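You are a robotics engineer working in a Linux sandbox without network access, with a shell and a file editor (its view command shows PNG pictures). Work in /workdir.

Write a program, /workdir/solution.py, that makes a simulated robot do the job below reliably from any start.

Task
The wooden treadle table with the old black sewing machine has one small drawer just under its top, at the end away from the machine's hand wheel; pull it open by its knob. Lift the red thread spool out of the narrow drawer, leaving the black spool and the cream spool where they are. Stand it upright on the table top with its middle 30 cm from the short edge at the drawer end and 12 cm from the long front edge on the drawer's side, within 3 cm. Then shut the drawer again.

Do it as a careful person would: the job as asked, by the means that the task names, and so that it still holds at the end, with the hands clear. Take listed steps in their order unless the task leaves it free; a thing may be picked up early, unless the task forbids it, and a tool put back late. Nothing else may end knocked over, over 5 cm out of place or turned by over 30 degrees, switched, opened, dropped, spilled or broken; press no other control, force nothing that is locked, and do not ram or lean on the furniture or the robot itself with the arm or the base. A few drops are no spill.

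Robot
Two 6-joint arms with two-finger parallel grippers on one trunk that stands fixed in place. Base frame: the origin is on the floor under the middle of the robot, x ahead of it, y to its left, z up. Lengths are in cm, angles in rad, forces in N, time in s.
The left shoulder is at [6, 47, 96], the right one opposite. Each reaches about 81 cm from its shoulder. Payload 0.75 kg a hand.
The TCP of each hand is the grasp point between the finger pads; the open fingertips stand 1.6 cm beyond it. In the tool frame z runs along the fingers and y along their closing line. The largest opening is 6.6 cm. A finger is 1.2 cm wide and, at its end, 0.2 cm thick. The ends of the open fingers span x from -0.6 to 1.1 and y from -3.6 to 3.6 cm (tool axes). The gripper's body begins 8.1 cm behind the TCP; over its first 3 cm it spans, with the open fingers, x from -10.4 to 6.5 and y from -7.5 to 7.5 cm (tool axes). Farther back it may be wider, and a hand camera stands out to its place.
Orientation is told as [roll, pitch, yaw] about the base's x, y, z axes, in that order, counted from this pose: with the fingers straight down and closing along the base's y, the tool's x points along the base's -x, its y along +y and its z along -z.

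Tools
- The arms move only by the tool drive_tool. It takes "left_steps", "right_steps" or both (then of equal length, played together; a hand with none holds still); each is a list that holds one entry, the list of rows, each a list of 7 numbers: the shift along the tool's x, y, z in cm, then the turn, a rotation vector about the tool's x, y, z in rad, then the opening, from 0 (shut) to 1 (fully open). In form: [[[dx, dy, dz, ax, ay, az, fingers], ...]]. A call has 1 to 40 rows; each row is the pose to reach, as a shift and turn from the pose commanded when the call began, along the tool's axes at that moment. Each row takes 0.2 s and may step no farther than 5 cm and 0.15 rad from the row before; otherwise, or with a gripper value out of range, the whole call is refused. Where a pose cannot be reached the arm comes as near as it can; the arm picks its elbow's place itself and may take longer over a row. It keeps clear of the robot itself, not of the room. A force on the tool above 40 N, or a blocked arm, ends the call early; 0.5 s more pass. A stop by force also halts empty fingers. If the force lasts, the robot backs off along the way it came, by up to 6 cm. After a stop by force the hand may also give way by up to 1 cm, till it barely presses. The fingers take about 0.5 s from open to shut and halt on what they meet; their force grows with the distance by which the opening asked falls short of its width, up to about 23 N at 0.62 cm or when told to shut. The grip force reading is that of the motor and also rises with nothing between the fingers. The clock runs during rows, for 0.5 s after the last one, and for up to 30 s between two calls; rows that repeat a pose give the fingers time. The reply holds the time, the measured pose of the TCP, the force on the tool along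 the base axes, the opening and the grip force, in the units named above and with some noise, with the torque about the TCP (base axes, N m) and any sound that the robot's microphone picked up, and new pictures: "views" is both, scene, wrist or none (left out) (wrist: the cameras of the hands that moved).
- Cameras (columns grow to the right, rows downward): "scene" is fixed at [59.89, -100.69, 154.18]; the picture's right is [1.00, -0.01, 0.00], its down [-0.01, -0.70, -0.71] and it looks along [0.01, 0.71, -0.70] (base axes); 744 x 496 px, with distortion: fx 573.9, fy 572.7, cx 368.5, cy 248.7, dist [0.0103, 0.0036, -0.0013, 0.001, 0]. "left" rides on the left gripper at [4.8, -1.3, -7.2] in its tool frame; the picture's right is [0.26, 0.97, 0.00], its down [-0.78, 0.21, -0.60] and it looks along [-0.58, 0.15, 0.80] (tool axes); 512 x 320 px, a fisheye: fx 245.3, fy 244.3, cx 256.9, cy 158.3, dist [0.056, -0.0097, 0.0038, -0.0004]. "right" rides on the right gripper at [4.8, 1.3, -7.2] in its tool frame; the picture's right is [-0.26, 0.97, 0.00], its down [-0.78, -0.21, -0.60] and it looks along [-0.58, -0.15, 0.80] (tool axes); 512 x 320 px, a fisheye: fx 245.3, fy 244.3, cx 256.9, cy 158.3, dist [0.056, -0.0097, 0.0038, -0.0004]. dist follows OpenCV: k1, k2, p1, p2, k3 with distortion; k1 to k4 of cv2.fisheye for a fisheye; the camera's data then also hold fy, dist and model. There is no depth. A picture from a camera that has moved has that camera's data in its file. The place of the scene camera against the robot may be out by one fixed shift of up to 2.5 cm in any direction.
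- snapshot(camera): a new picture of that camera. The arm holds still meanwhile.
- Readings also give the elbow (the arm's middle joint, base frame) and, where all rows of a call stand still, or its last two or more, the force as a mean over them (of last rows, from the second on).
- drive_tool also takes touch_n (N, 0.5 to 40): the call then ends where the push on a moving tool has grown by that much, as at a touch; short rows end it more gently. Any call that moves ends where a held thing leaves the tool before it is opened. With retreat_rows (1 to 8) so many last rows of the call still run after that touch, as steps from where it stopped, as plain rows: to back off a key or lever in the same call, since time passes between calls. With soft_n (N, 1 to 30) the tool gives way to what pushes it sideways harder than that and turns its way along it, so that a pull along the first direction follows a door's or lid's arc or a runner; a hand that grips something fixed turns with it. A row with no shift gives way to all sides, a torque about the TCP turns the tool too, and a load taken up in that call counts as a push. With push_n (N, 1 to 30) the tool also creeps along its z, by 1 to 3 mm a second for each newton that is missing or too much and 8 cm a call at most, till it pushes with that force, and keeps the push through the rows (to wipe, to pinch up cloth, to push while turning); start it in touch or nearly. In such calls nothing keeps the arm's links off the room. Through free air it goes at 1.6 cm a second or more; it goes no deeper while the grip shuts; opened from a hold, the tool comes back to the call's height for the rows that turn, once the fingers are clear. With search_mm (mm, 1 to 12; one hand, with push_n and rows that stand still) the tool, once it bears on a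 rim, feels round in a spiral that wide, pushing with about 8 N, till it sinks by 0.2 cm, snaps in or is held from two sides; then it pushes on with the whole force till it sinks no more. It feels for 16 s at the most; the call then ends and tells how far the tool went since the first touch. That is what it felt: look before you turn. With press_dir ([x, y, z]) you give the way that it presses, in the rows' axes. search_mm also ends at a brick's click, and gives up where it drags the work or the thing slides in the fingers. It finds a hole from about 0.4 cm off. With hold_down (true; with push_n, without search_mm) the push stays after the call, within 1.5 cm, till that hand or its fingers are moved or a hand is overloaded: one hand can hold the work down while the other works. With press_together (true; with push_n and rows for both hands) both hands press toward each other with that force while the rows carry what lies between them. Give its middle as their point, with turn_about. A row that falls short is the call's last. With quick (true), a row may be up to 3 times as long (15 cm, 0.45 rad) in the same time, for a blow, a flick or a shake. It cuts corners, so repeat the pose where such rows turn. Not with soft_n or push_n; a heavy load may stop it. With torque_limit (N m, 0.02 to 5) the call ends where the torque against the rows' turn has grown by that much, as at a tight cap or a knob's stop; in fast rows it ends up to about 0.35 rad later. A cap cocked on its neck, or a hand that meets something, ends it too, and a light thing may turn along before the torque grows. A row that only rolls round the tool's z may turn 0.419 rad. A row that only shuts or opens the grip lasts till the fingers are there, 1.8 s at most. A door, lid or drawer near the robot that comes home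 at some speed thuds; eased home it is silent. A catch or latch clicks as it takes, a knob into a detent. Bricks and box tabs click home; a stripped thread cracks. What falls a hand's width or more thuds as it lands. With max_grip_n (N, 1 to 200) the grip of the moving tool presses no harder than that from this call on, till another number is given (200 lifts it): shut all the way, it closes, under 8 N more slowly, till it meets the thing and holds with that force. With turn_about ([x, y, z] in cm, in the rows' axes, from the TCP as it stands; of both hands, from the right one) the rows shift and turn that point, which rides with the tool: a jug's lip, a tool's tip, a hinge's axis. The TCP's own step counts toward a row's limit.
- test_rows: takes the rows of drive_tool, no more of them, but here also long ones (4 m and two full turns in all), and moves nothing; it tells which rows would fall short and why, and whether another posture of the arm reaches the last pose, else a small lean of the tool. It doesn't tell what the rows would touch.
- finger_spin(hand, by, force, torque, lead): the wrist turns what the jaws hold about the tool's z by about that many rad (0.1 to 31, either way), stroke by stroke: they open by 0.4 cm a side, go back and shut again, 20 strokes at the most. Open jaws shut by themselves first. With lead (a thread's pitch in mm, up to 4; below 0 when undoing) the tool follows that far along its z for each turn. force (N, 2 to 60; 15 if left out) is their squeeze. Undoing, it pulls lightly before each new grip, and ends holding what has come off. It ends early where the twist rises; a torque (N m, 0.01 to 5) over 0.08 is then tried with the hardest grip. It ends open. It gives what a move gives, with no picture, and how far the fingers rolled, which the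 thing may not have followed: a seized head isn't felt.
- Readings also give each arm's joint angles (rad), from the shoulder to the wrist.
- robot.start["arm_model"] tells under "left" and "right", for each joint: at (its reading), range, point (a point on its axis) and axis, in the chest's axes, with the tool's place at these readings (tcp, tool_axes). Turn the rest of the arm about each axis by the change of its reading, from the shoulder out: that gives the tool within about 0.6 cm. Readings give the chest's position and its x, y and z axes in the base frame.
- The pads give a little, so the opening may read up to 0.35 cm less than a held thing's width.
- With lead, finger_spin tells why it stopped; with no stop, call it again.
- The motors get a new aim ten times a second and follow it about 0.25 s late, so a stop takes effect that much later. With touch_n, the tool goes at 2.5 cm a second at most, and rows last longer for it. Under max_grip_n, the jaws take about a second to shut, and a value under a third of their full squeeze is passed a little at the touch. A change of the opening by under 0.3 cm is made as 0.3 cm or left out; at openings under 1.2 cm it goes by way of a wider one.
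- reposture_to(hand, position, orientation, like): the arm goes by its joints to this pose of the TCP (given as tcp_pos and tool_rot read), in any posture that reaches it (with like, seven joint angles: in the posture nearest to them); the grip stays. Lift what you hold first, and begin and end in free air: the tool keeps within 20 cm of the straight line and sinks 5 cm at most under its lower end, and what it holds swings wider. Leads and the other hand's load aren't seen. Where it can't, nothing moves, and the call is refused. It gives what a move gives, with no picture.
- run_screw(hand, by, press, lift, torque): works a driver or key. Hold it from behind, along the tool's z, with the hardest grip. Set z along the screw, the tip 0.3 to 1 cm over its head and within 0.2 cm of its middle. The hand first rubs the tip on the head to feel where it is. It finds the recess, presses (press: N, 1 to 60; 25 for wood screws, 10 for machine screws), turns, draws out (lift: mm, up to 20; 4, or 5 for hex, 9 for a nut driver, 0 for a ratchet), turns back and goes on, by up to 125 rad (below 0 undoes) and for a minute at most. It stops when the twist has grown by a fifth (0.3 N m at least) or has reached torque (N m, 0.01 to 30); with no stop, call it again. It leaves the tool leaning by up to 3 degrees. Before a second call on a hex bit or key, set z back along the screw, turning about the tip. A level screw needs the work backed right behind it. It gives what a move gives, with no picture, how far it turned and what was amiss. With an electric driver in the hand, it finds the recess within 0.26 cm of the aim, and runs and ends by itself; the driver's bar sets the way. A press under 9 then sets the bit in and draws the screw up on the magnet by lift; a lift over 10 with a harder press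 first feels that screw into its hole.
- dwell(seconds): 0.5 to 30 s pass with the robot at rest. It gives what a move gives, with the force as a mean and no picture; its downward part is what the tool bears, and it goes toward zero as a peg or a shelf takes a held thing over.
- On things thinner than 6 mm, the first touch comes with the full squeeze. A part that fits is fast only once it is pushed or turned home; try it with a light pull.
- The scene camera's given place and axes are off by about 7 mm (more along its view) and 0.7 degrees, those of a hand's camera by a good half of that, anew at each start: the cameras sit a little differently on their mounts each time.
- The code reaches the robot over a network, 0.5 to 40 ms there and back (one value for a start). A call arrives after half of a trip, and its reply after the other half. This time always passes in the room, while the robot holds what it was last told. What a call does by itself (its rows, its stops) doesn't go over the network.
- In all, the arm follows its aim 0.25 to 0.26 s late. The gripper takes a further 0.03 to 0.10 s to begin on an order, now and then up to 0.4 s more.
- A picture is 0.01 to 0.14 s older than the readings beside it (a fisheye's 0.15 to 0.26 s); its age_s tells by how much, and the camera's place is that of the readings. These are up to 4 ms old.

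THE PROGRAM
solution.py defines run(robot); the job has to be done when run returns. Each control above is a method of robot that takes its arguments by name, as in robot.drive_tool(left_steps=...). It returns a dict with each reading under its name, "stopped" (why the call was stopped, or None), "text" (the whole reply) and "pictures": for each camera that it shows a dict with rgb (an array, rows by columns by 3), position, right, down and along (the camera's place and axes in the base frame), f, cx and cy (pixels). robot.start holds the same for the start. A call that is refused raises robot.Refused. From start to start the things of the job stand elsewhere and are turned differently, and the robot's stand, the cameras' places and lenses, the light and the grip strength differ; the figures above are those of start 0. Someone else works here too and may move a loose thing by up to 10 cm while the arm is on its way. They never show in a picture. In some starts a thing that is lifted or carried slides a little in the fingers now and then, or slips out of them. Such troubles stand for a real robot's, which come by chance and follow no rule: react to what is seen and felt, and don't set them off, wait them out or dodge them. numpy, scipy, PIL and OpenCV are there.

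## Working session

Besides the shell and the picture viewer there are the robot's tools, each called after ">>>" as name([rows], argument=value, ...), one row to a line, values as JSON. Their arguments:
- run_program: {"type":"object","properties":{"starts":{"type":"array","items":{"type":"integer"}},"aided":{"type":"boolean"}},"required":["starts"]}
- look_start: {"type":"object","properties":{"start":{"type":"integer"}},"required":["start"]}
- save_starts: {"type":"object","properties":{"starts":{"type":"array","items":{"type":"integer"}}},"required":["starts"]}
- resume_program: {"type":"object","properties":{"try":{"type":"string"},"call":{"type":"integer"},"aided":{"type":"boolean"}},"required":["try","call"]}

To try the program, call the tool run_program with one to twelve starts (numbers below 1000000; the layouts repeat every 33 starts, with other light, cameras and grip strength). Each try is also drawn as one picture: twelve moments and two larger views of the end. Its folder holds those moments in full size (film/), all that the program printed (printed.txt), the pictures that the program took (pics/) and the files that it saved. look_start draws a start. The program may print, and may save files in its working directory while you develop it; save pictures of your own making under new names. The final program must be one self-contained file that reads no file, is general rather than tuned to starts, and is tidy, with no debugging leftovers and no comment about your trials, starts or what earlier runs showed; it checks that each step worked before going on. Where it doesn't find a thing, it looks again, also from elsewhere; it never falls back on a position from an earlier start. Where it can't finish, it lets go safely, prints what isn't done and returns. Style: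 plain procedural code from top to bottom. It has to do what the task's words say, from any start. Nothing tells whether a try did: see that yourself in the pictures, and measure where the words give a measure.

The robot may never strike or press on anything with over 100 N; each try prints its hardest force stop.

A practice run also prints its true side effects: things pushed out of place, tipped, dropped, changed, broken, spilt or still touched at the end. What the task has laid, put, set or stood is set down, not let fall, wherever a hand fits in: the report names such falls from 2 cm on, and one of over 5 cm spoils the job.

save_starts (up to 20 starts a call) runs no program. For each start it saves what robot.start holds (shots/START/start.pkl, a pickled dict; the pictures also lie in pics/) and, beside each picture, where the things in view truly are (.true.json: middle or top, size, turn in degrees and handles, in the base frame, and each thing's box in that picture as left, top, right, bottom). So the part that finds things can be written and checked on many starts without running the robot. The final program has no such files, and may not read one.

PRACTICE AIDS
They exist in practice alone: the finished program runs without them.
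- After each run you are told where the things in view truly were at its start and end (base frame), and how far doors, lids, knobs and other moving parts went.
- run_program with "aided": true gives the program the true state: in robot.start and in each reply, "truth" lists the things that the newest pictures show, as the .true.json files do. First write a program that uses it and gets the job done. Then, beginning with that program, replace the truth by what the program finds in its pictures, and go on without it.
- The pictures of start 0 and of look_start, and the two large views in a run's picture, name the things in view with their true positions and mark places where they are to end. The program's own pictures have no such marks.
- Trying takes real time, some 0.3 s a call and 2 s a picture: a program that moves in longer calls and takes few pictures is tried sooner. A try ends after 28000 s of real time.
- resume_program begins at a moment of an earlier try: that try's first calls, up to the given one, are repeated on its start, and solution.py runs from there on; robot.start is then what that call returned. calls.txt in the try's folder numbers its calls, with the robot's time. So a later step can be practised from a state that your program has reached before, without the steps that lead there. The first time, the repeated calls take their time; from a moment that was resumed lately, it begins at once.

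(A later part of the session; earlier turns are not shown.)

```bash
cd /workdir; cat src/e_move.py src/f_spool.py
```

```text
# ---------------------------------------------------------------- knowing where the hands are

# What the looks estimate: the table's place and heading, the drawer's pull, and each arm's joint offsets.
PULL, OFFSETS = 4, {'left': slice(5, 11), 'right': slice(11, 17)}
FIRST_DOUBT = np.array([2.5, 2.5, 0.3, 0.012, 0.1] + [0.02, 0.018, 0.025, 0.04, 0.035, 0.035] * 2)


def new_arm(robot, name):
    arm = {'name': name, 'lag': USUAL_LAG.copy(), 'opening': FULL_OPENING, 'held': None, 'rest': np.zeros(6)}
    pic = robot.start['pictures'][name]
    take_readings(arm, robot.start)
    arm['mount'] = arm['given mount'] = chain(inverse(arm['read']), camera_pose(pic))
    arm['first view'] = new_view(pic)
    arm['brightest'] = arm['first view']['channels']
    cover_fingers(arm['first view'], arm['mount'], FULL_OPENING)
    anchor(robot, arm, robot.start)
    return arm


def table_pose(state):
    return state[:3], turn(state[3] * UP)


def modelled_pose(state, name, joints):
    table, (position, axes) = table_pose(state), forward(name, joints + state[OFFSETS[name]])
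    return (position - table[0]) @ table[1], table[1].T @ axes


def pose_at(world, arm, joints):
    """Where the tool truly is in the table's frame at these readings; 'rest' is what the model leaves over."""
    return nudge(modelled_pose(world['state'], arm['name'], joints), arm['rest'])


def tool_pose(world, arm):
    return pose_at(world, arm, arm['joints'])


def readings_for(world, arm, poses):
    """The joint readings at which the tool has these stacked poses."""
    table, (positions, axes) = table_pose(world['state']), nudge(poses, -arm['rest'])
    joints, spare = joints_for(arm['name'], (carry(table, positions), table[1] @ axes))
    joints[:, 2] += 0.05 * np.minimum(spare - 0.3, 0)
    return joints - world['state'][OFFSETS[arm['name']]]


def set_pull(world, pulled, doubt):
    world['pulled'] = world['state'][PULL] = float(np.clip(pulled, 0, DRAWER_TRAVEL))
    world['covariance'][PULL, :] = world['covariance'][:, PULL] = 0
    world['covariance'][PULL, PULL] = doubt**2


def look(robot, world, arm):
    """Fit a picture from the hand to the furniture, and learn from it where things are.

    Returns the view, with the camera's pose and whether the picture fitted.
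    """
    name, state = arm['name'], world['state']
    view = new_view(robot.snapshot(camera=name)['pictures'][name])
    if arm['width'] > FULL_OPENING - 0.03:
        # The fingers are dark, so their outline is clearest in the brightest of all such pictures.
        arm['brightest'] = np.maximum(arm['brightest'], view['channels'])
        arm['mount'] = fit_mount(dict(view, channels=arm['brightest']), arm['given mount'])
    cover_fingers(view, arm['mount'], arm['width'])

    def eye_at(guess):
        return chain(modelled_pose(guess, name, arm['joints']), arm['mount'])

    eye, covariance = eye_at(state), world['covariance']
    covariance[OFFSETS[name], OFFSETS[name]] += 0.002**2 * np.eye(6)
    slopes = np.array([np.r_[difference(eye_at(state + 1e-4 * e), eye) / 1e-4, e[PULL]] for e in np.eye(len(state))]).T
    expected = np.diag(np.square([0.2] * 3 + [0.008] * 3 + [1e-3]))
    expected += slopes @ covariance @ slopes.T
    sure = expected[0, 0] < 1
    x, share, spread = fit_view(world, view, eye, expected, 12 if sure else 50)
    note('look', name, 'x', x * [1, 1, 1, 57, 57, 57, 1], 'share', share, 'sd', np.sqrt(np.diag(spread))[:3], 'pulled', world['pulled'] + x[6], 'chi', x @ np.linalg.solve(expected, x))  # DEV
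    keep(kind='look', hand=name, eye=nudge(eye, x), mount=arm['mount'], share=share, pulled=world['pulled'] + x[6], read=arm['read'], joints=arm['joints'], spread=spread, width=arm['width'], others=list(world['others']), spool=world['red'], state=state.copy(), covariance=covariance.copy(), prior=eye)  # DEV
    view['fits'], view['eye'] = share > (0.33 if sure else 0.5), chain(tool_pose(world, arm), arm['mount'])
    if not view['fits']:
        return view
    gain = covariance @ slopes.T @ np.linalg.inv(expected)
    state += gain @ x
    covariance -= gain @ (expected - spread) @ gain.T
    world['pulled'] = state[PULL]
    view['eye'] = nudge(eye, x)
    arm['rest'] = difference(chain(view['eye'], inverse(arm['mount'])), modelled_pose(state, name, arm['joints']))
    return view


# ---------------------------------------------------------------- moving about the table

ATTITUDES = np.array([attitude(heading, pitch, roll) for heading in range(-90, 91, 15)
                      for pitch in range(-30, 61, 10) for roll in range(-45, 46, 15)])


def shifted(pose, shift):
    return pose[0] + shift, pose[1]


def raised(pose, height):
    return shifted(pose, max(height - pose[0][2], 0) * UP)


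def placing(point, axes, target):
    """The tool pose with these axes that has this point of the tool at the target."""
    return np.asarray(target, float) - (axes @ np.asarray(point, float)[..., None])[..., 0], axes


def stack(poses):
    return np.array([pose[0] for pose in poses]), np.array([pose[1] for pose in poses])


def way_through(start, stops, step=3.0):
    poses = []
    for stop in stops:
        poses += between(poses[-1] if poses else start, stop, step)
    return stack(poses)


def go(robot, world, arm, stops, step=3.0, learn=3.0):
    """Move the tool along straight lines through these poses."""
    return follow(robot, arm, readings_for(world, arm, way_through(tool_pose(world, arm), stops, step)), learn)


def settle(robot, world, arm, pose, within=0.15, tries=3, learn=3.0):
    for _ in range(tries):
        if np.linalg.norm(difference(pose, tool_pose(world, arm)) * [1, 1, 1, 8, 8, 8]) < within:
            break
        if go(robot, world, arm, [pose], 1.0, learn):
            break


def feel_toward(robot, world, arm, goal, step, give=0.42):
    """Go straight to the pose in steps, and stop where the hand falls behind. Returns whether it got there."""
    way = unit(goal[0] - tool_pose(world, arm)[0])
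    for pose in between(tool_pose(world, arm), goal, step):
        stopped = go(robot, world, arm, [pose], 0.35, 0.3)
        miss = pose[0] - tool_pose(world, arm)[0]
        note('  feel', pose[0], -miss, arm['force'], (stopped or '')[:40])  # DEV
        if stopped or miss @ way > give or np.linalg.norm(miss) > 2 * give:
            return False
    return True


def set_fingers(robot, arm, opening):
    arm['opening'] = opening
    send(robot, arm, [arm['command']] * 3)


def relax(robot, arm):
    """Stop pressing: command the pose that the tool has."""
    arm['lead'] = arm['lag'].mean(0)
    send(robot, arm, between(arm['command'], forward(arm['name'], arm['joints'] + arm['lead']), 1.0))


def arm_room(world, arm, joints):
    """For each row of readings, the room to the platform and the joints' slack."""
    true = joints + world['state'][OFFSETS[arm['name']]]
    return np.minimum(platform_gap(arm['name'], joints), platform_gap(arm['name'], true)), joint_slack(joints)


def arm_ease(world, arm, poses):
    """One when the arm has just enough room at each of these stacked poses, more when it has more."""
    platform, slack = arm_room(world, arm, readings_for(world, arm, poses))
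    return np.minimum(platform / 1.5, slack / 1.2)


def open_room(world, arm, poses):
    """The room round the empty hand, which is to keep out of the drawer."""
    points = spread_out(poses, hand_points(arm['name'], FULL_OPENING))
    return np.minimum(room_gap(world, points, lid=True), spools_gap(points, [world['red']] if world['red'] else []))


def joint_path(corners):
    counts = 2 + (abs(np.diff(corners, axis=0)) / [0.05, 0.05, 0.07, 0.11, 0.1, 0.12]).max(1).astype(int)
    return np.vstack([corners[0], *[np.linspace(a, b, n)[1:] for a, b, n in zip(corners, corners[1:], counts)]])


def plan_travel(world, arm, goal):
    """A path of the joints to the goal, by way of two places that are varied till it keeps clear of everything."""
    here, rng = tool_pose(world, arm), np.random.default_rng(0)
    ends = np.array([arm['joints'], readings_for(world, arm, stack([goal]))[0]])

    def rated(places):
        path = joint_path(np.insert(ends, 1, places, axis=0))
        poses = pose_at(world, arm, path)
        gone = np.r_[0, np.cumsum(np.linalg.norm(np.diff(poses[0], axis=0), axis=1))]
        lack = 0.0
        for wanted, room in zip((2.5, 3.0, 1.0), (open_room(world, arm, poses), *arm_room(world, arm, path))):
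            growing = np.minimum(room[0] + 0.03 * wanted * gone, room[-1] + 0.03 * wanted * (gone[-1] - gone))
            lack += np.square(np.maximum(np.minimum(growing - 0.15, wanted) - room, 0)).sum()
        return lack + 0.001 * len(path), lack, places, path

    guesses = [[shifted(raised(pose, height), -back * pose[1][:, 2]) for pose in (here, goal)]
               for height in (-20, 1, 5, 10, 18) for back in (0, 4)]
    best = min((rated(readings_for(world, arm, stack(guess))) for guess in guesses), key=lambda way: way[0])
    for _ in range(500 if best[1] > 0.03 else 0):
        change = rng.normal(size=(2, 6)) * [0.1, 0.1, 0.12, 0.3, 0.2, 0.3] * rng.uniform(0, 1, (2, 1))**2 * 2
        best = min(best, rated(best[2] + change), key=lambda way: way[0])
    note('path', arm['name'], goal[0], 'lack', best[1], 'rows', len(best[3]))  # DEV
    return best[3]


def travel(robot, world, arm, goal):
    for _ in range(3):
        stopped = follow(robot, arm, plan_travel(world, arm, goal))
        if stopped: note('TRAVEL STOPPED', stopped)  # DEV
        if not stopped:
            return
    raise Unfinished('the arm was stopped on its way: ' + stopped)


def park(robot, arm):
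    name, (position, axes) = arm['name'], arm['read']
    above = np.r_[position[:2], max(position[2], TABLE_HEIGHT + 16)], axes
    rise = joints_for(name, way_through(arm['read'], [above]))[0]
    parked = joints_for(name, (np.array([32, 40 if name == 'left' else -40, 106.0]), DOWNWARD))[0]
    count = 2 + int(abs(parked - rise[-1]).max() / 0.09)
    follow(robot, arm, np.vstack([rise, np.linspace(rise[-1], parked, count)]))


def look_from(robot, world, arm, eye, sights):
    """Bring the hand's camera to the place eye, turned so that it sees most of these points, and look."""
    poses, view = (eye - ATTITUDES @ arm['mount'][0], ATTITUDES), arm['first view']
    uv = pixels(view, arm['mount'], (np.asarray(sights) - poses[0][:, None]) @ ATTITUDES)
    seen = (clear_in(view, uv) * (2 + in_picture(view, uv, 35)) / 3).mean(1)
    ease = np.minimum(open_room(world, arm, poses) / 1.5, arm_ease(world, arm, poses))
    swing = abs(readings_for(world, arm, poses) - arm['joints']).max(1)
    best = np.argmax(seen + 2 * np.minimum(ease - 1, 0) + 0.1 * np.minimum(ease, 2) - 0.05 * swing)
    note('vantage', np.array(eye, float), 'seen', seen[best], 'ease', ease[best], 'swing', swing[best], 'z', ATTITUDES[best][:, 2])  # DEV
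    if ease[best] < 0.3:
        return None
    arm['opening'] = FULL_OPENING
    travel(robot, world, arm, (poses[0][best], ATTITUDES[best]))
    view = look(robot, world, arm)
    return view if view['fits'] else None


def take_bearings(robot, world, arm):
    """Look at the table's corner from well above, from two sides."""
    sights = [(0, 3, 0), (0, -12, 0), (0, -28, 0), (15, 0, 0), (30, 0, 0), (-6, -11, -7), KNOB - [world['pulled'], 0, 0]]
    fits = 0
    for eye in ((-15, -15, 23), (-13, -8, 18), (-18, -22, 26), (-18, -4, 26)):
        fits += look_from(robot, world, arm, eye, sights) is not None
        if fits == 2:
            return
    if not fits:
        raise Unfinished("the table was not found in the hand's pictures")


def use_arm(robot, world, name):
    """Make this the working arm, with the other one out of its way."""
    arms = world['arms']
    if world['working'] != name:
        park(robot, arms['left' if name == 'right' else 'right'])
        world['working'] = name
        take_bearings(robot, world, arms[name])
    return arms[name]


def locate_table(robot, world):
    pic = robot.start['pictures']['scene']
    for attempt in range(2):
        rough = find_table(pic)
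        if rough:
            eye = chain(inverse(rough), camera_pose(pic))
            doubt = np.array([3, 3, 1.5, 0.012, 0.012, 0.025, 0.01])
            x, share, _ = fit_view(world, new_view(pic), eye, np.diag(doubt**2), 30)
            if share > 0.55 or (attempt and share > 0.3):
                origin, axes = chain(camera_pose(pic), inverse(nudge(eye, x)))
                world['state'][:4] = *origin[:2], TABLE_HEIGHT, turn_of(axes)[2]
                return
        for arm in world['arms'].values():
            park(robot, arm)
        pic = robot.snapshot(camera='scene')['pictures']['scene']
    raise Unfinished('the table was not found')


def approach(robot, world, arm, stand):
    """Go to this pose and look, till the hand is about where it is meant to be."""
    travel(robot, world, arm, stand)
    for _ in range(3):
        view = look(robot, world, arm)
        if not view['fits'] or np.linalg.norm(stand[0] - tool_pose(world, arm)[0]) < 0.9:
            break
        settle(robot, world, arm, stand, tries=1)
    return view


# ---------------------------------------------------------------- the drawer

KNOB_GRIP = np.array([0.3, 0.0, 0.5])


def knob_pose(axes, pulled):
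    return placing(KNOB_GRIP, axes, KNOB - [pulled, 0, 0])


def knob_stand(axes, pulled):
    """Where the hand comes to the knob from. Near the robot there is no room in front of the drawer."""
    back = axes[:, 2] * [np.interp(pulled, (14, 20), (1, 0.2)), 1, 1]
    return shifted(knob_pose(axes, pulled), -5.5 * unit(back))


def plan_slide(world, target, names):
    """The hand and attitude that take the knob farthest toward the target, and how far."""
    stations, best = np.linspace(world['pulled'], target, 10), (-np.inf,)
    for name in names:
        points = hand_points(name, 4.6)
        for pitch in range(15, 51, 5):
            for roll in range(-72, 73, 9):
                axes = attitude(0, pitch, roll)
                poses = stack([place(axes, pulled) for place in (knob_pose, knob_stand) for pulled in stations])
                hand = spread_out(poses, points)
                ease = np.minimum(box_gap(hand, TOP).min(1) / 1.2, arm_ease(world, world['arms'][name], poses))
                ease = np.minimum(ease, box_gap(hand[0], PANEL - [stations[0], 0, 0]).min() / 0.5)
                ease = np.minimum(np.minimum.accumulate(ease[:10]), np.minimum(ease[10:], ease[10]))
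                merit = np.arange(10) / 9 + 3 * np.minimum(ease - 1, 0) + 0.15 * np.minimum(ease, 2)
                merit += 0.2 * (name == world['working']) - 0.001 * abs(roll) + 0.3 * (stations == target)
                far = 2 + np.argmax(merit[2:])
                if merit[far] > best[0]:
                    best = merit[far], name, axes, stations[far], (pitch, roll, round(float(ease[far]), 2))
    note('slide plan', best[1], best[3], best[4])  # DEV
    return best[1:4]


def draw_knob(robot, world, arm, far, to_stop):
< truncated lines 327-397 >
...0, -15, 0), (0, -30, 0), (12, 0, 0), (6, -18, 2), (12, -12, 2), (12, -24, 2), (*GOAL, 2), (14, -36, 2)]
    views = gather_views(robot, world, arm, [((-7, -18 - 4 * aside, 17), sights), ((-7 + 3 * aside, -9, 19), sights)])
    if not views:
        return None
    red = find_red_on(world, views, level_grid((1.5, -50), (22, -1.5), 0.0, 0.5), [])
    note('red on top', np.r_[red[0][0], red[0][1], red[1:]])  # DEV
    return red[0] if is_red(red) else None


def find_red(robot, world):
    """Find the red spool, first where it was last, then elsewhere and from other sides."""
    surveys = [survey_top, survey_drawer] if on_top(world['red']) else [survey_drawer, survey_top]
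    for aside in (1, -1):
        for survey in surveys:
            red = survey(robot, world, world['arms'][world['working']], aside)
            if red:
                world['red'] = right_way_up(red, world['red'])
                return
    raise Unfinished('the red spool was not found')


def right_way_up(spool, before):
    """The spool with its axis toward the end that belongs on top; one that fell has that end farther off."""
    if upright(spool[1]) or before is None:
        return spool
    toward_top = spool[0] - before[0] if upright(before[1]) else before[1]
    return spool[0], spool[1] * np.copysign(1, spool[1] @ toward_top)


def on_top(spool):
    return spool is not None and spool[0][2] > 0


def unchanged(world, view):
    """Whether the view has the spools where they were. It refines the red one's place."""
    red, others = world['red'], world['others']
    points = spool_points(red, levels=(-1.5, 0, 1.5, 2.5))
    showing = clear_in(view, pixels(view, view['eye'], points)) & ~hidden(world, view['eye'][0], points, others)
    if showing.mean() > 0.5:
        red, score, _ = refine_spool(world, [view], red, others, 0.7)
        note('red again', np.r_[red[0], red[0][:2] - world['red'][0][:2], score, showing.mean()])  # DEV
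        if score < 9:
            return False
    world['red'] = red
    stranger = best_spool(world, [view], drawer_grid(world, STANDING_LEVEL, 0.3), UP, [red, *others], 3.5)
    if stranger[1] > 7: note('red stranger', stranger[0][0], stranger[1])  # DEV
    return on_top(red) or stranger[1] < 16


# ---------------------------------------------------------------- taking and carrying the spool

CARRY_HEIGHT = 3.6
HEADINGS = np.arange(-174.0, 175, 12)
SPOTS = np.array([[u, v] for u in (5.0, 8.0, GOAL[0]) for v in np.linspace(-10, GOAL[1], 6)])


def search(merit, bounds, rounds=24):
    """The best row of figures within these bounds, found by breeding random ones, and its merit."""
    rng, (low, high) = np.random.default_rng(0), np.array(bounds, float).T
    rows = rng.uniform(low, high, (300, len(low)))
    merits = merit(rows)
    for i in range(rounds):
        best = np.argsort(-merits)[:max(12, 30 - i)]
        a, b, c, d = rng.choice(best, (4, 60))
        parents = np.where((merits[a] > merits[b])[:, None], rows[a], rows[b])
        change = rng.uniform(0.3, 1, (60, 1)) * (rows[c] - rows[d]) + rng.normal(size=parents.shape) * (high - low) * 0.07 * 0.9**i
        fresh = np.clip(parents + change, low, high)
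        rows, merits = np.vstack([rows[best], fresh]), np.r_[merits[best], merit(fresh)]
    return rows[np.argmax(merits)], merits.max()


def ease_at(world, arm, pitch):
    """How easily the arm holds a standing spool at each of the spots, with its fingers leaning by pitch."""
    points = np.repeat(np.c_[SPOTS, np.full(len(SPOTS), CARRY_HEIGHT + 1)], len(HEADINGS), axis=0)
    poses = placing(FINGERTIP, attitude(np.tile(HEADINGS, len(SPOTS)), pitch), points)
    return arm_ease(world, arm, poses).reshape(len(SPOTS), -1).max(1)


def ease_onward(world):
    """How easily the arm that best reaches the goal, which is the last spot, takes a spool from each of the spots."""
    return max((ease_at(world, arm, 45) for arm in world['arms'].values()), key=lambda ease: ease[-1])


def backed_off(poses, way):
    return poses[0] + way * unit(UP - poses[1][..., 2]), poses[1]


def pinch_poses(spool, rows):
    """Poses that pinch the spool, and the shifts by which the hand gets clear of the top's edge from there."""
    heading, pitch, inset, along, aside, _, back, rise = rows.T
    grip = np.c_[0.3 - 0.08 * inset, aside, 1.6 - inset]
    poses = placing(grip, attitude(heading, pitch), spool[0] + along[:, None] * spool[1])
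    return poses, rise[:, None] * UP - back[:, None] * level_way(heading)


def pinch_room(world, arm, spool, rows):
    """The least room that the hand and the spool have on the way in and out, and the arm's ease."""
    poses, out = pinch_poses(spool, rows)
    hand = spread_out(poses, hand_points(arm['name'], rows[:, 5]))
    slim, whole = spool_points(spool, SPOOL_RADIUS - 1.0, (-1.5, 0, 2.0)), spool_points(spool)
    stand = backed_off(shifted(poses, out), 4.5)
    gaps = [spools_gap(hand + shift[:, None], [spool]) for shift in (0 * out, 0.5 * out, out, stand[0] - poses[0])]
    for shift in (0 * out, 0.5 * (stand[0] - poses[0] + out), stand[0] - poses[0]):
        gaps += [room_gap(world, hand + shift[:, None]), 0.8 * spools_gap(hand + shift[:, None], world['others'])]
    for share, lift in ((0.3, 0), (0.65, 0), (1, 0), (1, 1.2), (1, 2.8), (1, 5)):
        shift = (share * out + lift * UP)[:, None]
        gaps += [room_gap(world, hand + shift), 0.8 * spools_gap(hand + shift, world['others']),
                 room_gap(world, slim + shift), 1.5 * spools_gap(whole + shift, world['others'])]
    lifted = lifted_out(spool, poses, out)
    return np.min(gaps, axis=0), np.min([arm_ease(world, arm, each) for each in (poses, stand, lifted)], axis=0)


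def lifted_out(spool, poses, out):
    return poses[0] + out * [1, 1, 0] + (CARRY_HEIGHT - spool[0][2]) * UP, poses[1]


def seen_from(pose, spool):
    """The spool's middle and axis in the frame of a tool that has it between its fingers."""
    return (spool[0] - pose[0]) @ pose[1] * [1, 0, 1], spool[1] @ pose[1]


def plan_pinch(world, arm):
    """The best pinch of the red spool for this arm: its merit, its room and its row of figures."""
    spool, pitches = world['red'], np.arange(-45, 61, 7.5)
    reach = np.array([ease_at(world, arm, pitch) for pitch in pitches])
    to_goal, to_spot = reach[:, -1], np.minimum(reach, ease_onward(world)).max(1)

    def merit(rows):
        room, ease = pinch_room(world, arm, spool, rows)
        lean = rows[:, 1] if upright(spool[1]) else 90 - abs(rows[:, 1])
        ease = np.minimum(ease, np.interp(lean, pitches, to_spot) - 0.3)
        firm = 0.15 * np.minimum(rows[:, 2], 1.0) - 0.09 * np.maximum(abs(rows[:, 3]), 0.3) - 0.01 * rows[:, 6]
        firm += 0.1 * ramp(lean, -5, 25)
        firm -= 0.5 * (attitude(rows[:, 0], rows[:, 1])[..., 2] @ spool[1] > 0)
        direct = (0.2 + on_top(spool)) * ramp(np.interp(lean, pitches, to_goal), 0.3, 1.5)
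        return np.minimum(room, 0.2 + 0.5 * np.minimum(room, 1)) + np.minimum(ease - 1, 0) + firm + direct

    if upright(spool[1]):
        choices = [[headings, leans] for headings in ((-150, -30), (-45, 45), (30, 150)) for leans in ((-45, 0), (0, 60))]
    else:
        heading = np.degrees(np.arctan2(spool[1][1], spool[1][0]))
        choices = [[(heading + half, heading + half), leans] for half in (0, 180) for leans in ((-50, -30), (42, 50))]
    rest, best = [(0.4, 1.8), (-1.2, 1.6), (-0.3, 0.3), (3.7, 5.6), (0, 7), (1, 6)], (-np.inf, -1.0, None)
    for row, value in sorted((search(merit, choice + rest) for choice in choices), key=lambda plan: -plan[1]):
        if value < max(best[0], -0.5):
            break
        (positions, axes), out = pinch_poses(spool, row[None])
        pose, (room, ease) = (positions[0], axes[0]), pinch_room(world, arm, spool, row[None])
        onward = plan_stand(world, arm, lifted_out(spool, pose, out[0]), seen_from(pose, spool))[2]
        note('pinch plan', arm['name'], value, room[0], ease[0], onward, row)  # DEV
        value += min(onward - 0.7, 0)
        if value > best[0]:
            best = value, min(room[0], ease[0], onward), row
    return best


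def holding(arm):
    return abs(arm['width'] - 2 * THREAD_RADIUS) < 0.7


def pinch(robot, world, arm, row):
    """Take the red spool and lift it. Returns whether the hand has it."""
    def way_in(gone):
        """The pose this far from the grip: first clear of the top's edge, then backed off."""
        (positions, axes), out = pinch_poses(world['red'], row[None])
        return backed_off((positions[0] + min(gone, corner) * unit(out[0]), axes[0]), max(gone - corner, 0))

    corner, tips = np.hypot(row[6], row[7]), hand_points(arm['name'], 2.5)
    near = next(gone for gone in np.arange(0.6, 12, 0.3) if spools_gap(carry(way_in(gone), tips), [world['red']]) > 0.8)
    arm['opening'] = FULL_OPENING
    if not unchanged(world, approach(robot, world, arm, way_in(corner + 4.5))):
        return False
    set_fingers(robot, arm, row[5])
    go(robot, world, arm, [way_in(max(near, corner)), way_in(near)], 1.0)
    settle(robot, world, arm, way_in(near))
    if unchanged(world, look(robot, world, arm)):
        if all(feel_toward(robot, world, arm, way_in(gone), 0.6) for gone in ([corner, 0] if near > corner + 0.3 else [0])):
            settle(robot, world, arm, way_in(0), tries=2, learn=0.3)
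            dev_truth(robot, world, arm, 'at grip')  # DEV
            set_fingers(robot, arm, 0.0)
    note('pinched', arm['width'])  # DEV
    if not holding(arm):
        set_fingers(robot, arm, row[5])
        go(robot, world, arm, [way_in(corner), way_in(corner + 4.5)], 0.8)
        return False
    arm['held'] = seen_from(tool_pose(world, arm), world['red'])
    go(robot, world, arm, [way_in(corner), raised(way_in(corner), way_in(0)[0][2] + CARRY_HEIGHT - world['red'][0][2])], 0.8)
    return True


def spool_in_hand(robot, world, arm):
    """Look how the spool sits in the fingers: it may have slid or swung about their closing line."""
    view = new_view(robot.snapshot(camera=arm['name'])['pictures'][arm['name']])
    cover_fingers(view, arm['mount'], arm['width'])
    pose, held = tool_pose(world, arm), arm['held']
    view['eye'] = chain(pose, arm['mount'])
    near_end = SPOOL_HEIGHT / 2 * np.sign((arm['mount'][0] - held[0]) @ held[1])

    def placed(rows):
        axes = turn(rows[:, 3:] * [0, 1, 0]) @ held[1]
        return held[0] + rows[:, :3] + near_end * (held[1] - axes), axes

    def merit(rows):
        middles, axes = placed(rows)
        signs = [spool_signs(world, view, carry(pose, middles), axes @ pose[1].T, [], reach) for reach in (3, 8)]
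        return np.sum(signs, axis=(0, 1)) / 2 - 2 * np.linalg.norm(rows[:, :3], axis=1) - 15 * abs(rows[:, 3])

    row, score = max((search(merit, np.outer([-size, -0.3, -size, -0.4 * size], [1, -1])) for size in (0.5, 2.0)),
                     key=lambda fit: fit[1])
    note('in hand', held[0], held[1], row, score, merit(np.zeros((1, 4))))  # DEV
    keep(kind='held', hand=arm['name'], mount=arm['mount'], width=arm['width'], pose=pose, held=held, new=tuple(part[0] for part in placed(row[None])))  # DEV
    return tuple(part[0] for part in placed(row[None])) if score > 10 else held


def carrying_poses(pose, held, spot, axes, count):
    """Poses that take the held spool low over the drawer and the top to the spot, where the tool has these axes."""
    middle = carry(pose, held[0])
    corners = np.array([middle, [max(middle[0], 3), middle[1], CARRY_HEIGHT], [*spot, CARRY_HEIGHT]])
    gone = np.r_[0, np.cumsum(np.linalg.norm(np.diff(corners, axis=0), axis=1) + 1e-3)]
    shares = np.linspace(0, 1, count + 1)[1:]
    points = np.stack([np.interp(shares * gone[-1], gone, part) for part in corners.T], -1)
    turns = shares[:, None] * turn_of(axes @ pose[1].T)[..., None, :]
    return placing(held[0], turn(turns.reshape(-1, 3)) @ pose[1], np.broadcast_to(points, turns.shape).reshape(-1, 3))


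def plan_stand(world, arm, pose, held):
    """The spot and the tool's axes for standing the held spool: the goal, or else a spot to take it again from.

    The ease of the way there comes with them.
    """
    best = (-np.inf,)
    axis, points = pose[1] @ held[1], hand_points(arm['name'], 4.5)[::3]
    ends = [np.sign(axis[2])] if upright(axis) else [1, -1]
    righted = [turn(unit(np.cross(end * axis, UP)) * np.arccos(min(end * axis[2], 1))) @ pose[1] for end in ends]
    choices = np.concatenate([turn(np.radians(HEADINGS)[:, None] * UP) @ axes for axes in righted])
    swing = np.linalg.norm(turn_of(choices @ pose[1].T), axis=1)
    for spot, onward in zip(SPOTS, ease_onward(world)):
        poses = carrying_poses(pose, held, spot, choices, 8)
        ease = np.minimum(arm_ease(world, arm, poses), room_gap(world, spread_out(poses, points)) / 1.5)
        ease = ease.reshape(len(choices), 8).min(1)
        miss = np.linalg.norm(spot - GOAL)
        merit = 3 * np.minimum(ease - 0.6, 0) + 0.2 * np.minimum(ease, 2) - 0.1 * swing
        merit += (miss == 0) - 0.02 * miss + min(onward - 1.5, 0)
        if merit.max() > best[0]:
            best = merit.max(), spot, choices[np.argmax(merit)], ease[np.argmax(merit)]
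    return best[1:]


def stand_spool(robot, world, arm):
    """Carry the held spool over the top, stand it there and let go."""
    for _ in range(4):
        if not holding(arm):
            break
        held = arm['held'] = spool_in_hand(robot, world, arm)
        pose = tool_pose(world, arm)
        middle, axis = carry(pose, held[0]), pose[1] @ held[1]
        spot, axes, ease = plan_stand(world, arm, pose, held)
        note('stand plan', spot, axes[:, 2], 'ease', ease)  # DEV
        way = np.linalg.norm(middle - [*spot, CARRY_HEIGHT])
        if ease < 0 or (way < 1.0 and abs(axis[2]) > 0.99):
            break
        count = 2 + int(way / 1.2 + np.linalg.norm(turn_of(axes @ pose[1].T)) / 0.1)
        stopped = follow(robot, arm, readings_for(world, arm, carrying_poses(pose, held, spot, axes, count)))
        middle = carry(tool_pose(world, arm), held[0])
        if middle[0] > 0:
            world['red'] = middle * [1, 1, 0] + SPOOL_HEIGHT / 2 * UP, UP
        note('carried', middle, arm['width'], stopped)  # DEV
        dev_truth(robot, world, arm, 'carried')  # DEV
    set_down(robot, world, arm)


def set_down(robot, world, arm):
    """Lower the held spool, if it is still there, till it rests on what is under it; then let go and back off."""
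    pose, held, arm['held'] = tool_pose(world, arm), arm['held'], None
    middle, axis = carry(pose, held[0]), pose[1] @ held[1]
    support = 0.0 if middle[0] > 0 else DRAWER_FLOOR
    down = shifted(pose, (support + half_height(axis) - 0.4 - middle[2]) * UP)
    if holding(arm):
        feel_toward(robot, world, arm, down, 0.35, 0.32)
    dev_truth(robot, world, arm, 'set')  # DEV
    for opening in (3.8, 5.2):
        set_fingers(robot, arm, opening)
    go(robot, world, arm, [backed_off(tool_pose(world, arm), 5.3)], 1.0)
```

```bash
cd /workdir; cat src/f_stroke.py src/g_job.py src/z_dev.py
```

```text
# ---------------------------------------------------------------- coaxing the spool out of a tight place

LANE = WALL_INNER - SPOOL_RADIUS
FLAT_PITCH = 65.5
OPEN_FINGERS = np.vstack([(FINGER + [0, FULL_OPENING / 2, 0]) * [1, side, 1] for side in (-1, 1)])


def walls(world):
    """The side walls and the front wall: the way to each, and how far that way a spool's middle can be."""
    return np.array([[0, 1, 0, LANE + DRAWER_V], [0, -1, 0, LANE - DRAWER_V],
                     [-1, 0, 0, world['pulled'] - DRAWER_FRONT - SPOOL_RADIUS]])


def wall_gap(wall, middles):
    return wall[3] - middles @ wall[:3]


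def crowding(world, middles):
    """The gap that a spool standing at each of these places has to the other spools."""
    gaps = [np.linalg.norm((middles - other[0])[..., :2], axis=-1) - 2 * SPOOL_RADIUS for other in world['others']]
    return np.min([np.full(middles.shape[:-1], 9.0), *gaps], axis=0)


def prospects(world):
    """A function that rates places in the drawer: by the most open place to be reached from there, less the way."""
    step, front = 0.25, DRAWER_FRONT + SPOOL_RADIUS - world['pulled']
    ticks = np.arange(front - 1, 9.0, step), DRAWER_V + np.arange(-LANE, LANE + step, step)
    places = np.stack(np.meshgrid(*ticks, [STANDING_LEVEL], indexing='ij'), -1)[:, :, 0]
    u, beside, crowd = places[..., 0], LANE - abs(places[..., 1] - DRAWER_V), crowding(world, places)
    lengthwise = ramp(-u, 3, 7) * ramp(u - front, 0, 4)
    openness = 10 * np.minimum(np.minimum(beside + 1.2 * lengthwise, 2), np.minimum(0.3 - 0.6 * u, 0.7 * crowd))
    costs, rating = step * np.array([[4, 3, 4], [2.5, 0, 2.5], [1.6, 1, 1.6]]), openness
    for _ in range(len(u)):
        rating = np.maximum(rating, grey_dilation(rating, structure=-costs) - 2 * np.maximum(0.3 - crowd, 0))
    return lambda middles: map_coordinates(rating, (middles - places[0, 0]).T[:2] / step, order=1, mode='nearest')


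def lower_tip(axes):
    """The outer edge of the lower one of the open fingertips, for each of these stacked axes."""
    return FINGERTIP - np.outer(np.sign(axes[:, 2, 1]), [0, FULL_OPENING / 2 + FINGER_SECTIONS[-1, 4], 0])


def stroke_stops(axes, tips, heading, slope):
    """The tool's positions for these places of the lower fingertip, with the ways in and out under the top's edge."""
    outward = -attitude(heading, 90 - slope)[..., 2]
    mouths = [tip + np.clip(tip[:, :1] + 1.5, 2, 10) * outward for tip in (tips[0], tips[-1])]
    stands = [backed_off((mouth, axes), 3.0)[0] for mouth in mouths]
    return placing(lower_tip(axes), axes, [stands[0], mouths[0], *tips, mouths[1], stands[1]])[0]


def hook_stroke(spool, rows):
    """The lower finger's sloping back is laid on the spool's far rim and draws it along.

    Like roll_stroke it returns the tool's axes, its stops, the way to press, the spool's end and the stroke's worth.
    """
    heading, pitch, spin, over, lift, slope, veer, length = rows.T
    axes, dip = attitude(heading, pitch, 0, spin), over * np.tan(np.radians(FLAT_PITCH - pitch))
    touch = spool[0] + (SPOOL_RADIUS + over)[:, None] * level_way(heading) + np.outer(SPOOL_HEIGHT / 2 - dip, UP)
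    drag, rise = -length[:, None] * level_way(heading + veer), np.outer(dip + lift, UP)
    tips = [touch + rise, touch, touch + drag / 2, touch + drag, touch + drag + rise]
    worth = 0.4 * ramp(FLAT_PITCH - pitch, 2, 10) + 0.4 * ramp(over, 0, 0.9) + 0.3 * lift - (veer / 50)**2 - 0.6
    return axes, stroke_stops(axes, tips, heading, slope), -0.45 * UP, spool[0] + drag, worth


def roll_stroke(wall, lengthwise, spool, rows):
    """The lower fingertip presses the spool to a wall and rolls it along that."""
    heading, pitch, spin, depth, behind, length, aside, slope, veer = rows.T
    axes, toward, gap = attitude(heading, pitch, 0, spin), wall[:3], wall_gap(wall, spool[0])
    points = spread_out(placing(lower_tip(axes), axes, -np.outer(depth, UP)), OPEN_FINGERS)
    points[np.linalg.norm(points[..., :2], axis=-1) > 4.5] = 9.0
    tips, worth = [], 0.6 * ramp(depth, 0.7, 1.25) + 0.3 * aside - 0.3 * max(gap - 0.8, 0) - 0.75
    for rolled in (0 * length, length / 2, length):
        along = points @ lengthwise + (rolled - behind)[:, None]
        reach = np.where(abs(along) < SPOOL_RADIUS, points @ toward + np.sqrt(abs(SPOOL_RADIUS**2 - along**2)), -9)
        # Only the finger's inner edge, which is every other point, bites, and only below the spool's flange.
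        biting, touching = np.where(points[..., 2] < -0.45, reach, -9)[:, ::2], np.where(points[..., 2] < 0, reach, -9)
        ahead = along[np.arange(len(rows)), 2 * biting.argmax(1)]
        worth -= 2 * np.maximum(touching.max(1) - biting.max(1) - 0.08, 0) + 2 * np.maximum(abs(ahead + 0.27) - 0.6, 0)
        shift = np.c_[2 * rolled - behind, gap - biting.max(1), SPOOL_HEIGHT / 2 - depth]
        tips.append(spool[0] + shift @ [lengthwise, toward, UP])
    tips = [tips[0] - np.outer(gap + aside, toward), *tips, tips[-1] - np.outer(aside, toward)]
    end = spool[0] + gap * toward + np.outer(length, lengthwise)
    return axes, stroke_stops(axes, tips, heading + veer, slope), 0.65 * toward, end, worth


def stroke_room(world, arm, axes, stops):
    """The least room that the hand has along each stroke, and the arm's ease."""
    hand, gaps = hand_points(arm['name'], FULL_OPENING) @ np.swapaxes(axes, 1, 2), []
    for index in (0, 1, 1.35, 1.7, 2, 3, 3.5, 4, 4.5, 5, 6, 6.5, 7):
        first, share = int(index), index % 1
        points = hand + (stops[first] + share * (stops[first + 1] - stops[first]))[:, None]
        gaps += [room_gap(world, points) + 0.1, spools_gap(points, world['others'])]
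        if index <= 2:
            gaps.append(1.5 * spools_gap(points, [world['red']]) + 0.1)
    return np.min(gaps, axis=0), np.min([arm_ease(world, arm, (stops[i], axes)) for i in (0, 3, 5, 8)], axis=0)


def plan_stroke(world, arm):
    """The best stroke for this arm: its merit, its room, its gain, its kind and its row of figures."""
    red, rating, best = world['red'], prospects(world), (-np.inf,)
    hook = [(0.3, 1.2), (0.05, 0.6), (3, 45), (-28, 28), (1, 8)]
    roll = [(0.7, 1.8), (0, 1.6), (0.8, 1.8), (0.15, 0.8)]
    choices = [(hook_stroke, [(-45, 45), (35, 62), (spin, spin), *hook]) for spin in (-90, 90)]
    for wall in walls(world):
        ways = np.cross(UP, wall[:3]) * [[1], [-1]]
        kind = partial(roll_stroke, wall, ways[np.argmax(rating(red[0] + 1.2 * ways))])
        for side in (-1, 1) if wall_gap(wall, red[0]) < 2 else ():
            flat = [(-25, 25), (52, 80), (90 * side - 20, 90 * side + 20), *roll, (0, 30), (-20, 20)]
            steep = [(-120, 120), (-30, 30), (5 * side - 4, 5 * side + 4), *roll, (70, 90), (0, 0)]
            choices.append((kind, flat if red[0][0] > -3 else steep))
    for kind, bounds in choices:
        def merit(rows):
            axes, stops, _, end, worth = kind(red, rows)
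            room, ease = stroke_room(world, arm, axes, stops)
            bump = np.min([crowding(world, red[0] + share * (end - red[0])) - 0.3 for share in (0.25, 0.5, 0.75, 1)]
                          + [wall_gap(wall, end) for wall in walls(world)], axis=0)
            gain = rating(end) - rating(red[0][None])
            worth += 0.35 * np.log(np.maximum(gain, 0) + 0.2) + 0.5 * np.minimum(gain, 0) + np.minimum(bump, 0)
            worth += np.interp(room, (-5, 0, 0.3, 1), (-20, 0, 0.5, 0.8))
            return worth + np.minimum(1.5 * ease - 0.7, 0.12 * np.minimum(ease, 1.5) - 0.15)

        row, value = search(merit, bounds, 32)
        axes, stops, _, end, worth = kind(red, row[None])
        room, ease = stroke_room(world, arm, axes, stops)
        note('coax plan', arm['name'], len(row), value, 'room', room[0], 'ease', ease[0], 'worth', worth[0], 'end', end[0, :2] - [0, DRAWER_V], row)  # DEV
        if value > best[0]:
            best = value, min(room[0], ease[0]), rating(end)[0] - rating(red[0][None])[0], kind, row
    return best


def stroke(robot, world, arm, kind, row):
    def stop(index, pressed=False):
        axes, stops, press, _, _ = kind(world['red'], row[None])
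        return stops[index, 0] + pressed * press, axes[0]

    arm['opening'] = FULL_OPENING
    if not unchanged(world, approach(robot, world, arm, stop(0))):
        return
    go(robot, world, arm, [stop(1)], 1.0)
    way_out = [stop(1), stop(0)]
    if unchanged(world, look(robot, world, arm)) and feel_toward(robot, world, arm, stop(2), 0.7, 0.5):
        dev_truth(robot, world, arm, 'beside')  # DEV
        go(robot, world, arm, [stop(3, True)], 0.2, 0)
        note('  pressed', tool_pose(world, arm)[0] - stop(3, True)[0], arm['force'])  # DEV
        dev_truth(robot, world, arm, 'pressed')  # DEV
        for index in (4, 5):
            follow(robot, arm, readings_for(world, arm, way_through(stop(index - 1, True), [stop(index, True)], 0.25)), 0)
            note('  dragged', tool_pose(world, arm)[0] - stop(index, True)[0], arm['force'])  # DEV
            dev_truth(robot, world, arm, 'dragged')  # DEV
        go(robot, world, arm, [stop(6)], 0.3)
        way_out = [stop(7), stop(8)]
        world['red'] = kind(world['red'], row[None])[3][0], UP
    go(robot, world, arm, way_out, 0.7)
    dev_truth(robot, world, arm, 'out')  # DEV


# ---------------------------------------------------------------- the job

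def move_drawer(robot, world, target):
    for _ in range(6):
        if abs(world['pulled'] - target) < 0.4:
            return
        slide_drawer(robot, world, target)
    raise Unfinished('the drawer did not go all the way')


def best_plan(world, plan):
    """The better of the two arms' plans: the arm's name, the room that the plan has, and its other parts."""
    plans = {name: plan(world, arm) for name, arm in world['arms'].items()}
    name = max(plans, key=lambda name: plans[name][0] + 0.1 * (name == world['working']))
    return name, *plans[name][1:]


def bring_spool(robot, world):
    """Look for the red spool and coax or carry it on, till it is seen to stand at its place."""
    wanted_room = 0.3
    for _ in range(20):
        find_red(robot, world)
        dev_mark(world)  # DEV
        middle, axis = red = world['red']
        if on_top(red) and upright(axis) and np.linalg.norm(middle[:2] - GOAL) < 2:
            return
        in_drawer = upright(axis) and not on_top(red)
        name, room, row = (None, -1, None) if in_drawer and middle[0] > 1.5 else best_plan(world, plan_pinch)
        if in_drawer and room < wanted_room:
            if world['pulled'] < DRAWER_TRAVEL - 0.6:
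                move_drawer(robot, world, DRAWER_TRAVEL)
                continue
            stroking, leeway, gain, kind, figures = best_plan(world, plan_stroke)
            note('coax choice', stroking, leeway, gain, figures)  # DEV
            if gain > 0.3 and leeway > (0 if room > 0 else -0.3):
                stroke(robot, world, use_arm(robot, world, stroking), kind, figures)
                continue
        if room < 0:
            raise Unfinished('there is no room to take the red spool')
        arm = use_arm(robot, world, name)
        if pinch(robot, world, arm, row):
            stand_spool(robot, world, arm)
        else:
            wanted_room += 0.15
    raise Unfinished('the red spool did not get to its place')


def run(robot):
    world = {'pulled': 0.0, 'others': [], 'red': None, 'working': None,
             'state': np.zeros(len(FIRST_DOUBT)), 'covariance': np.diag(FIRST_DOUBT**2),
             'arms': {name: new_arm(robot, name) for name in HANDS}}
    steps_left = ['open the drawer', 'stand the red spool at its place', 'shut the drawer']
    try:
        dev_truth(robot, world, None, '')  # DEV
        locate_table(robot, world)
        move_drawer(robot, world, DRAWER_TRAVEL)
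        steps_left.pop(0)
        bring_spool(robot, world)
        steps_left.pop(0)
        world['others'] = []
        move_drawer(robot, world, 0.0)
        steps_left = ['make sure that the red spool is still at its place']
        bring_spool(robot, world)
        print('Done: the red spool stands at its place and the drawer is shut.')
    except (Unfinished, robot.Refused) as reason:
        print(f"Stopped because {reason}. Not done: {'; '.join(steps_left)}.")
    if world['working']:
        arm = world['arms'][world['working']]
        with suppress(robot.Refused):
            if arm['held']:
                set_down(robot, world, arm)
            set_fingers(robot, arm, FULL_OPENING)
            park(robot, arm)




import pickle as _pk
class _Rec:
    def __init__(s, robot): s._r=robot; s.start=robot.start; s.Refused=robot.Refused; s.log=[('start',{},robot.start)]
    def __getattr__(s,n):
        def f(*a,**k):
            r=getattr(s._r,n)(*a,**k); s.log.append((n,k,r)); _S['last']=r; _S['n']=len(s.log)-1
            if r.get('truth'): _S['truth']=r['truth']
            return r
        return f
_S={'n':0,'notes':[],'data':[]}
def note(*a): _S['notes'].append(f"[{_S['n']}] "+' '.join(str(np.round(x,2).tolist()) if isinstance(x,(np.ndarray,float,np.floating)) else str(x) for x in a))
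def keep(**k): _S['data'].append(dict(k,n=_S['n']))
_run=run
def run(robot):
    rec=_Rec(robot); _S['truth']=robot.start.get('truth')
    try: _run(rec)
    except BaseException:
        import traceback; note(traceback.format_exc()); raise
    finally:
        _pk.dump((rec.log,_S['data']),open('log.pkl','wb')); open('notes.txt','w').write('\n'.join(_S['notes'])+'\n')
def dev_truth(robot, world, arm, label):
    if 'truth' not in robot.start: return
    for t in robot.start['truth']:
        if t['name'] == 'treadle table top' and 'T' not in world:
            Rt = turn(np.radians(t['yaw'] + 90) * UP); world['T'] = np.array(t['top']) + Rt @ [-21.75, 37.96, 0], Rt
    if arm is None or 'T' not in world: return
    r = robot.snapshot(camera=arm['name']); o, Rt = world['T']
    found = [np.r_[(np.array(t['centre']) - o) @ Rt, t['tilt'], t['yaw']] for t in r['truth'] if 'spool' in t['name']]
    found.sort(key=lambda f: np.linalg.norm(f[:3] - tool_pose(world, arm)[0]))
    note('TRUE', label, *found[:1], 'tip', carry(tool_pose(world, arm), FINGERTIP), *(['low', carry(tool_pose(world, arm), lower_tip(tool_pose(world, arm)[1][None])[0])] if 'lower_tip' in globals() else []))
    return found
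def dev_mark(world):
    _S.setdefault('marks', {})[_S['n']] = _pk.dumps(world); _pk.dump(_S['marks'], open('marks.pkl', 'wb')); note('mark')
def dev_resume(run, n):
    return _pk.loads(_pk.load(open('/workdir/runs/' + run + '/marks.pkl', 'rb'))[n])
```

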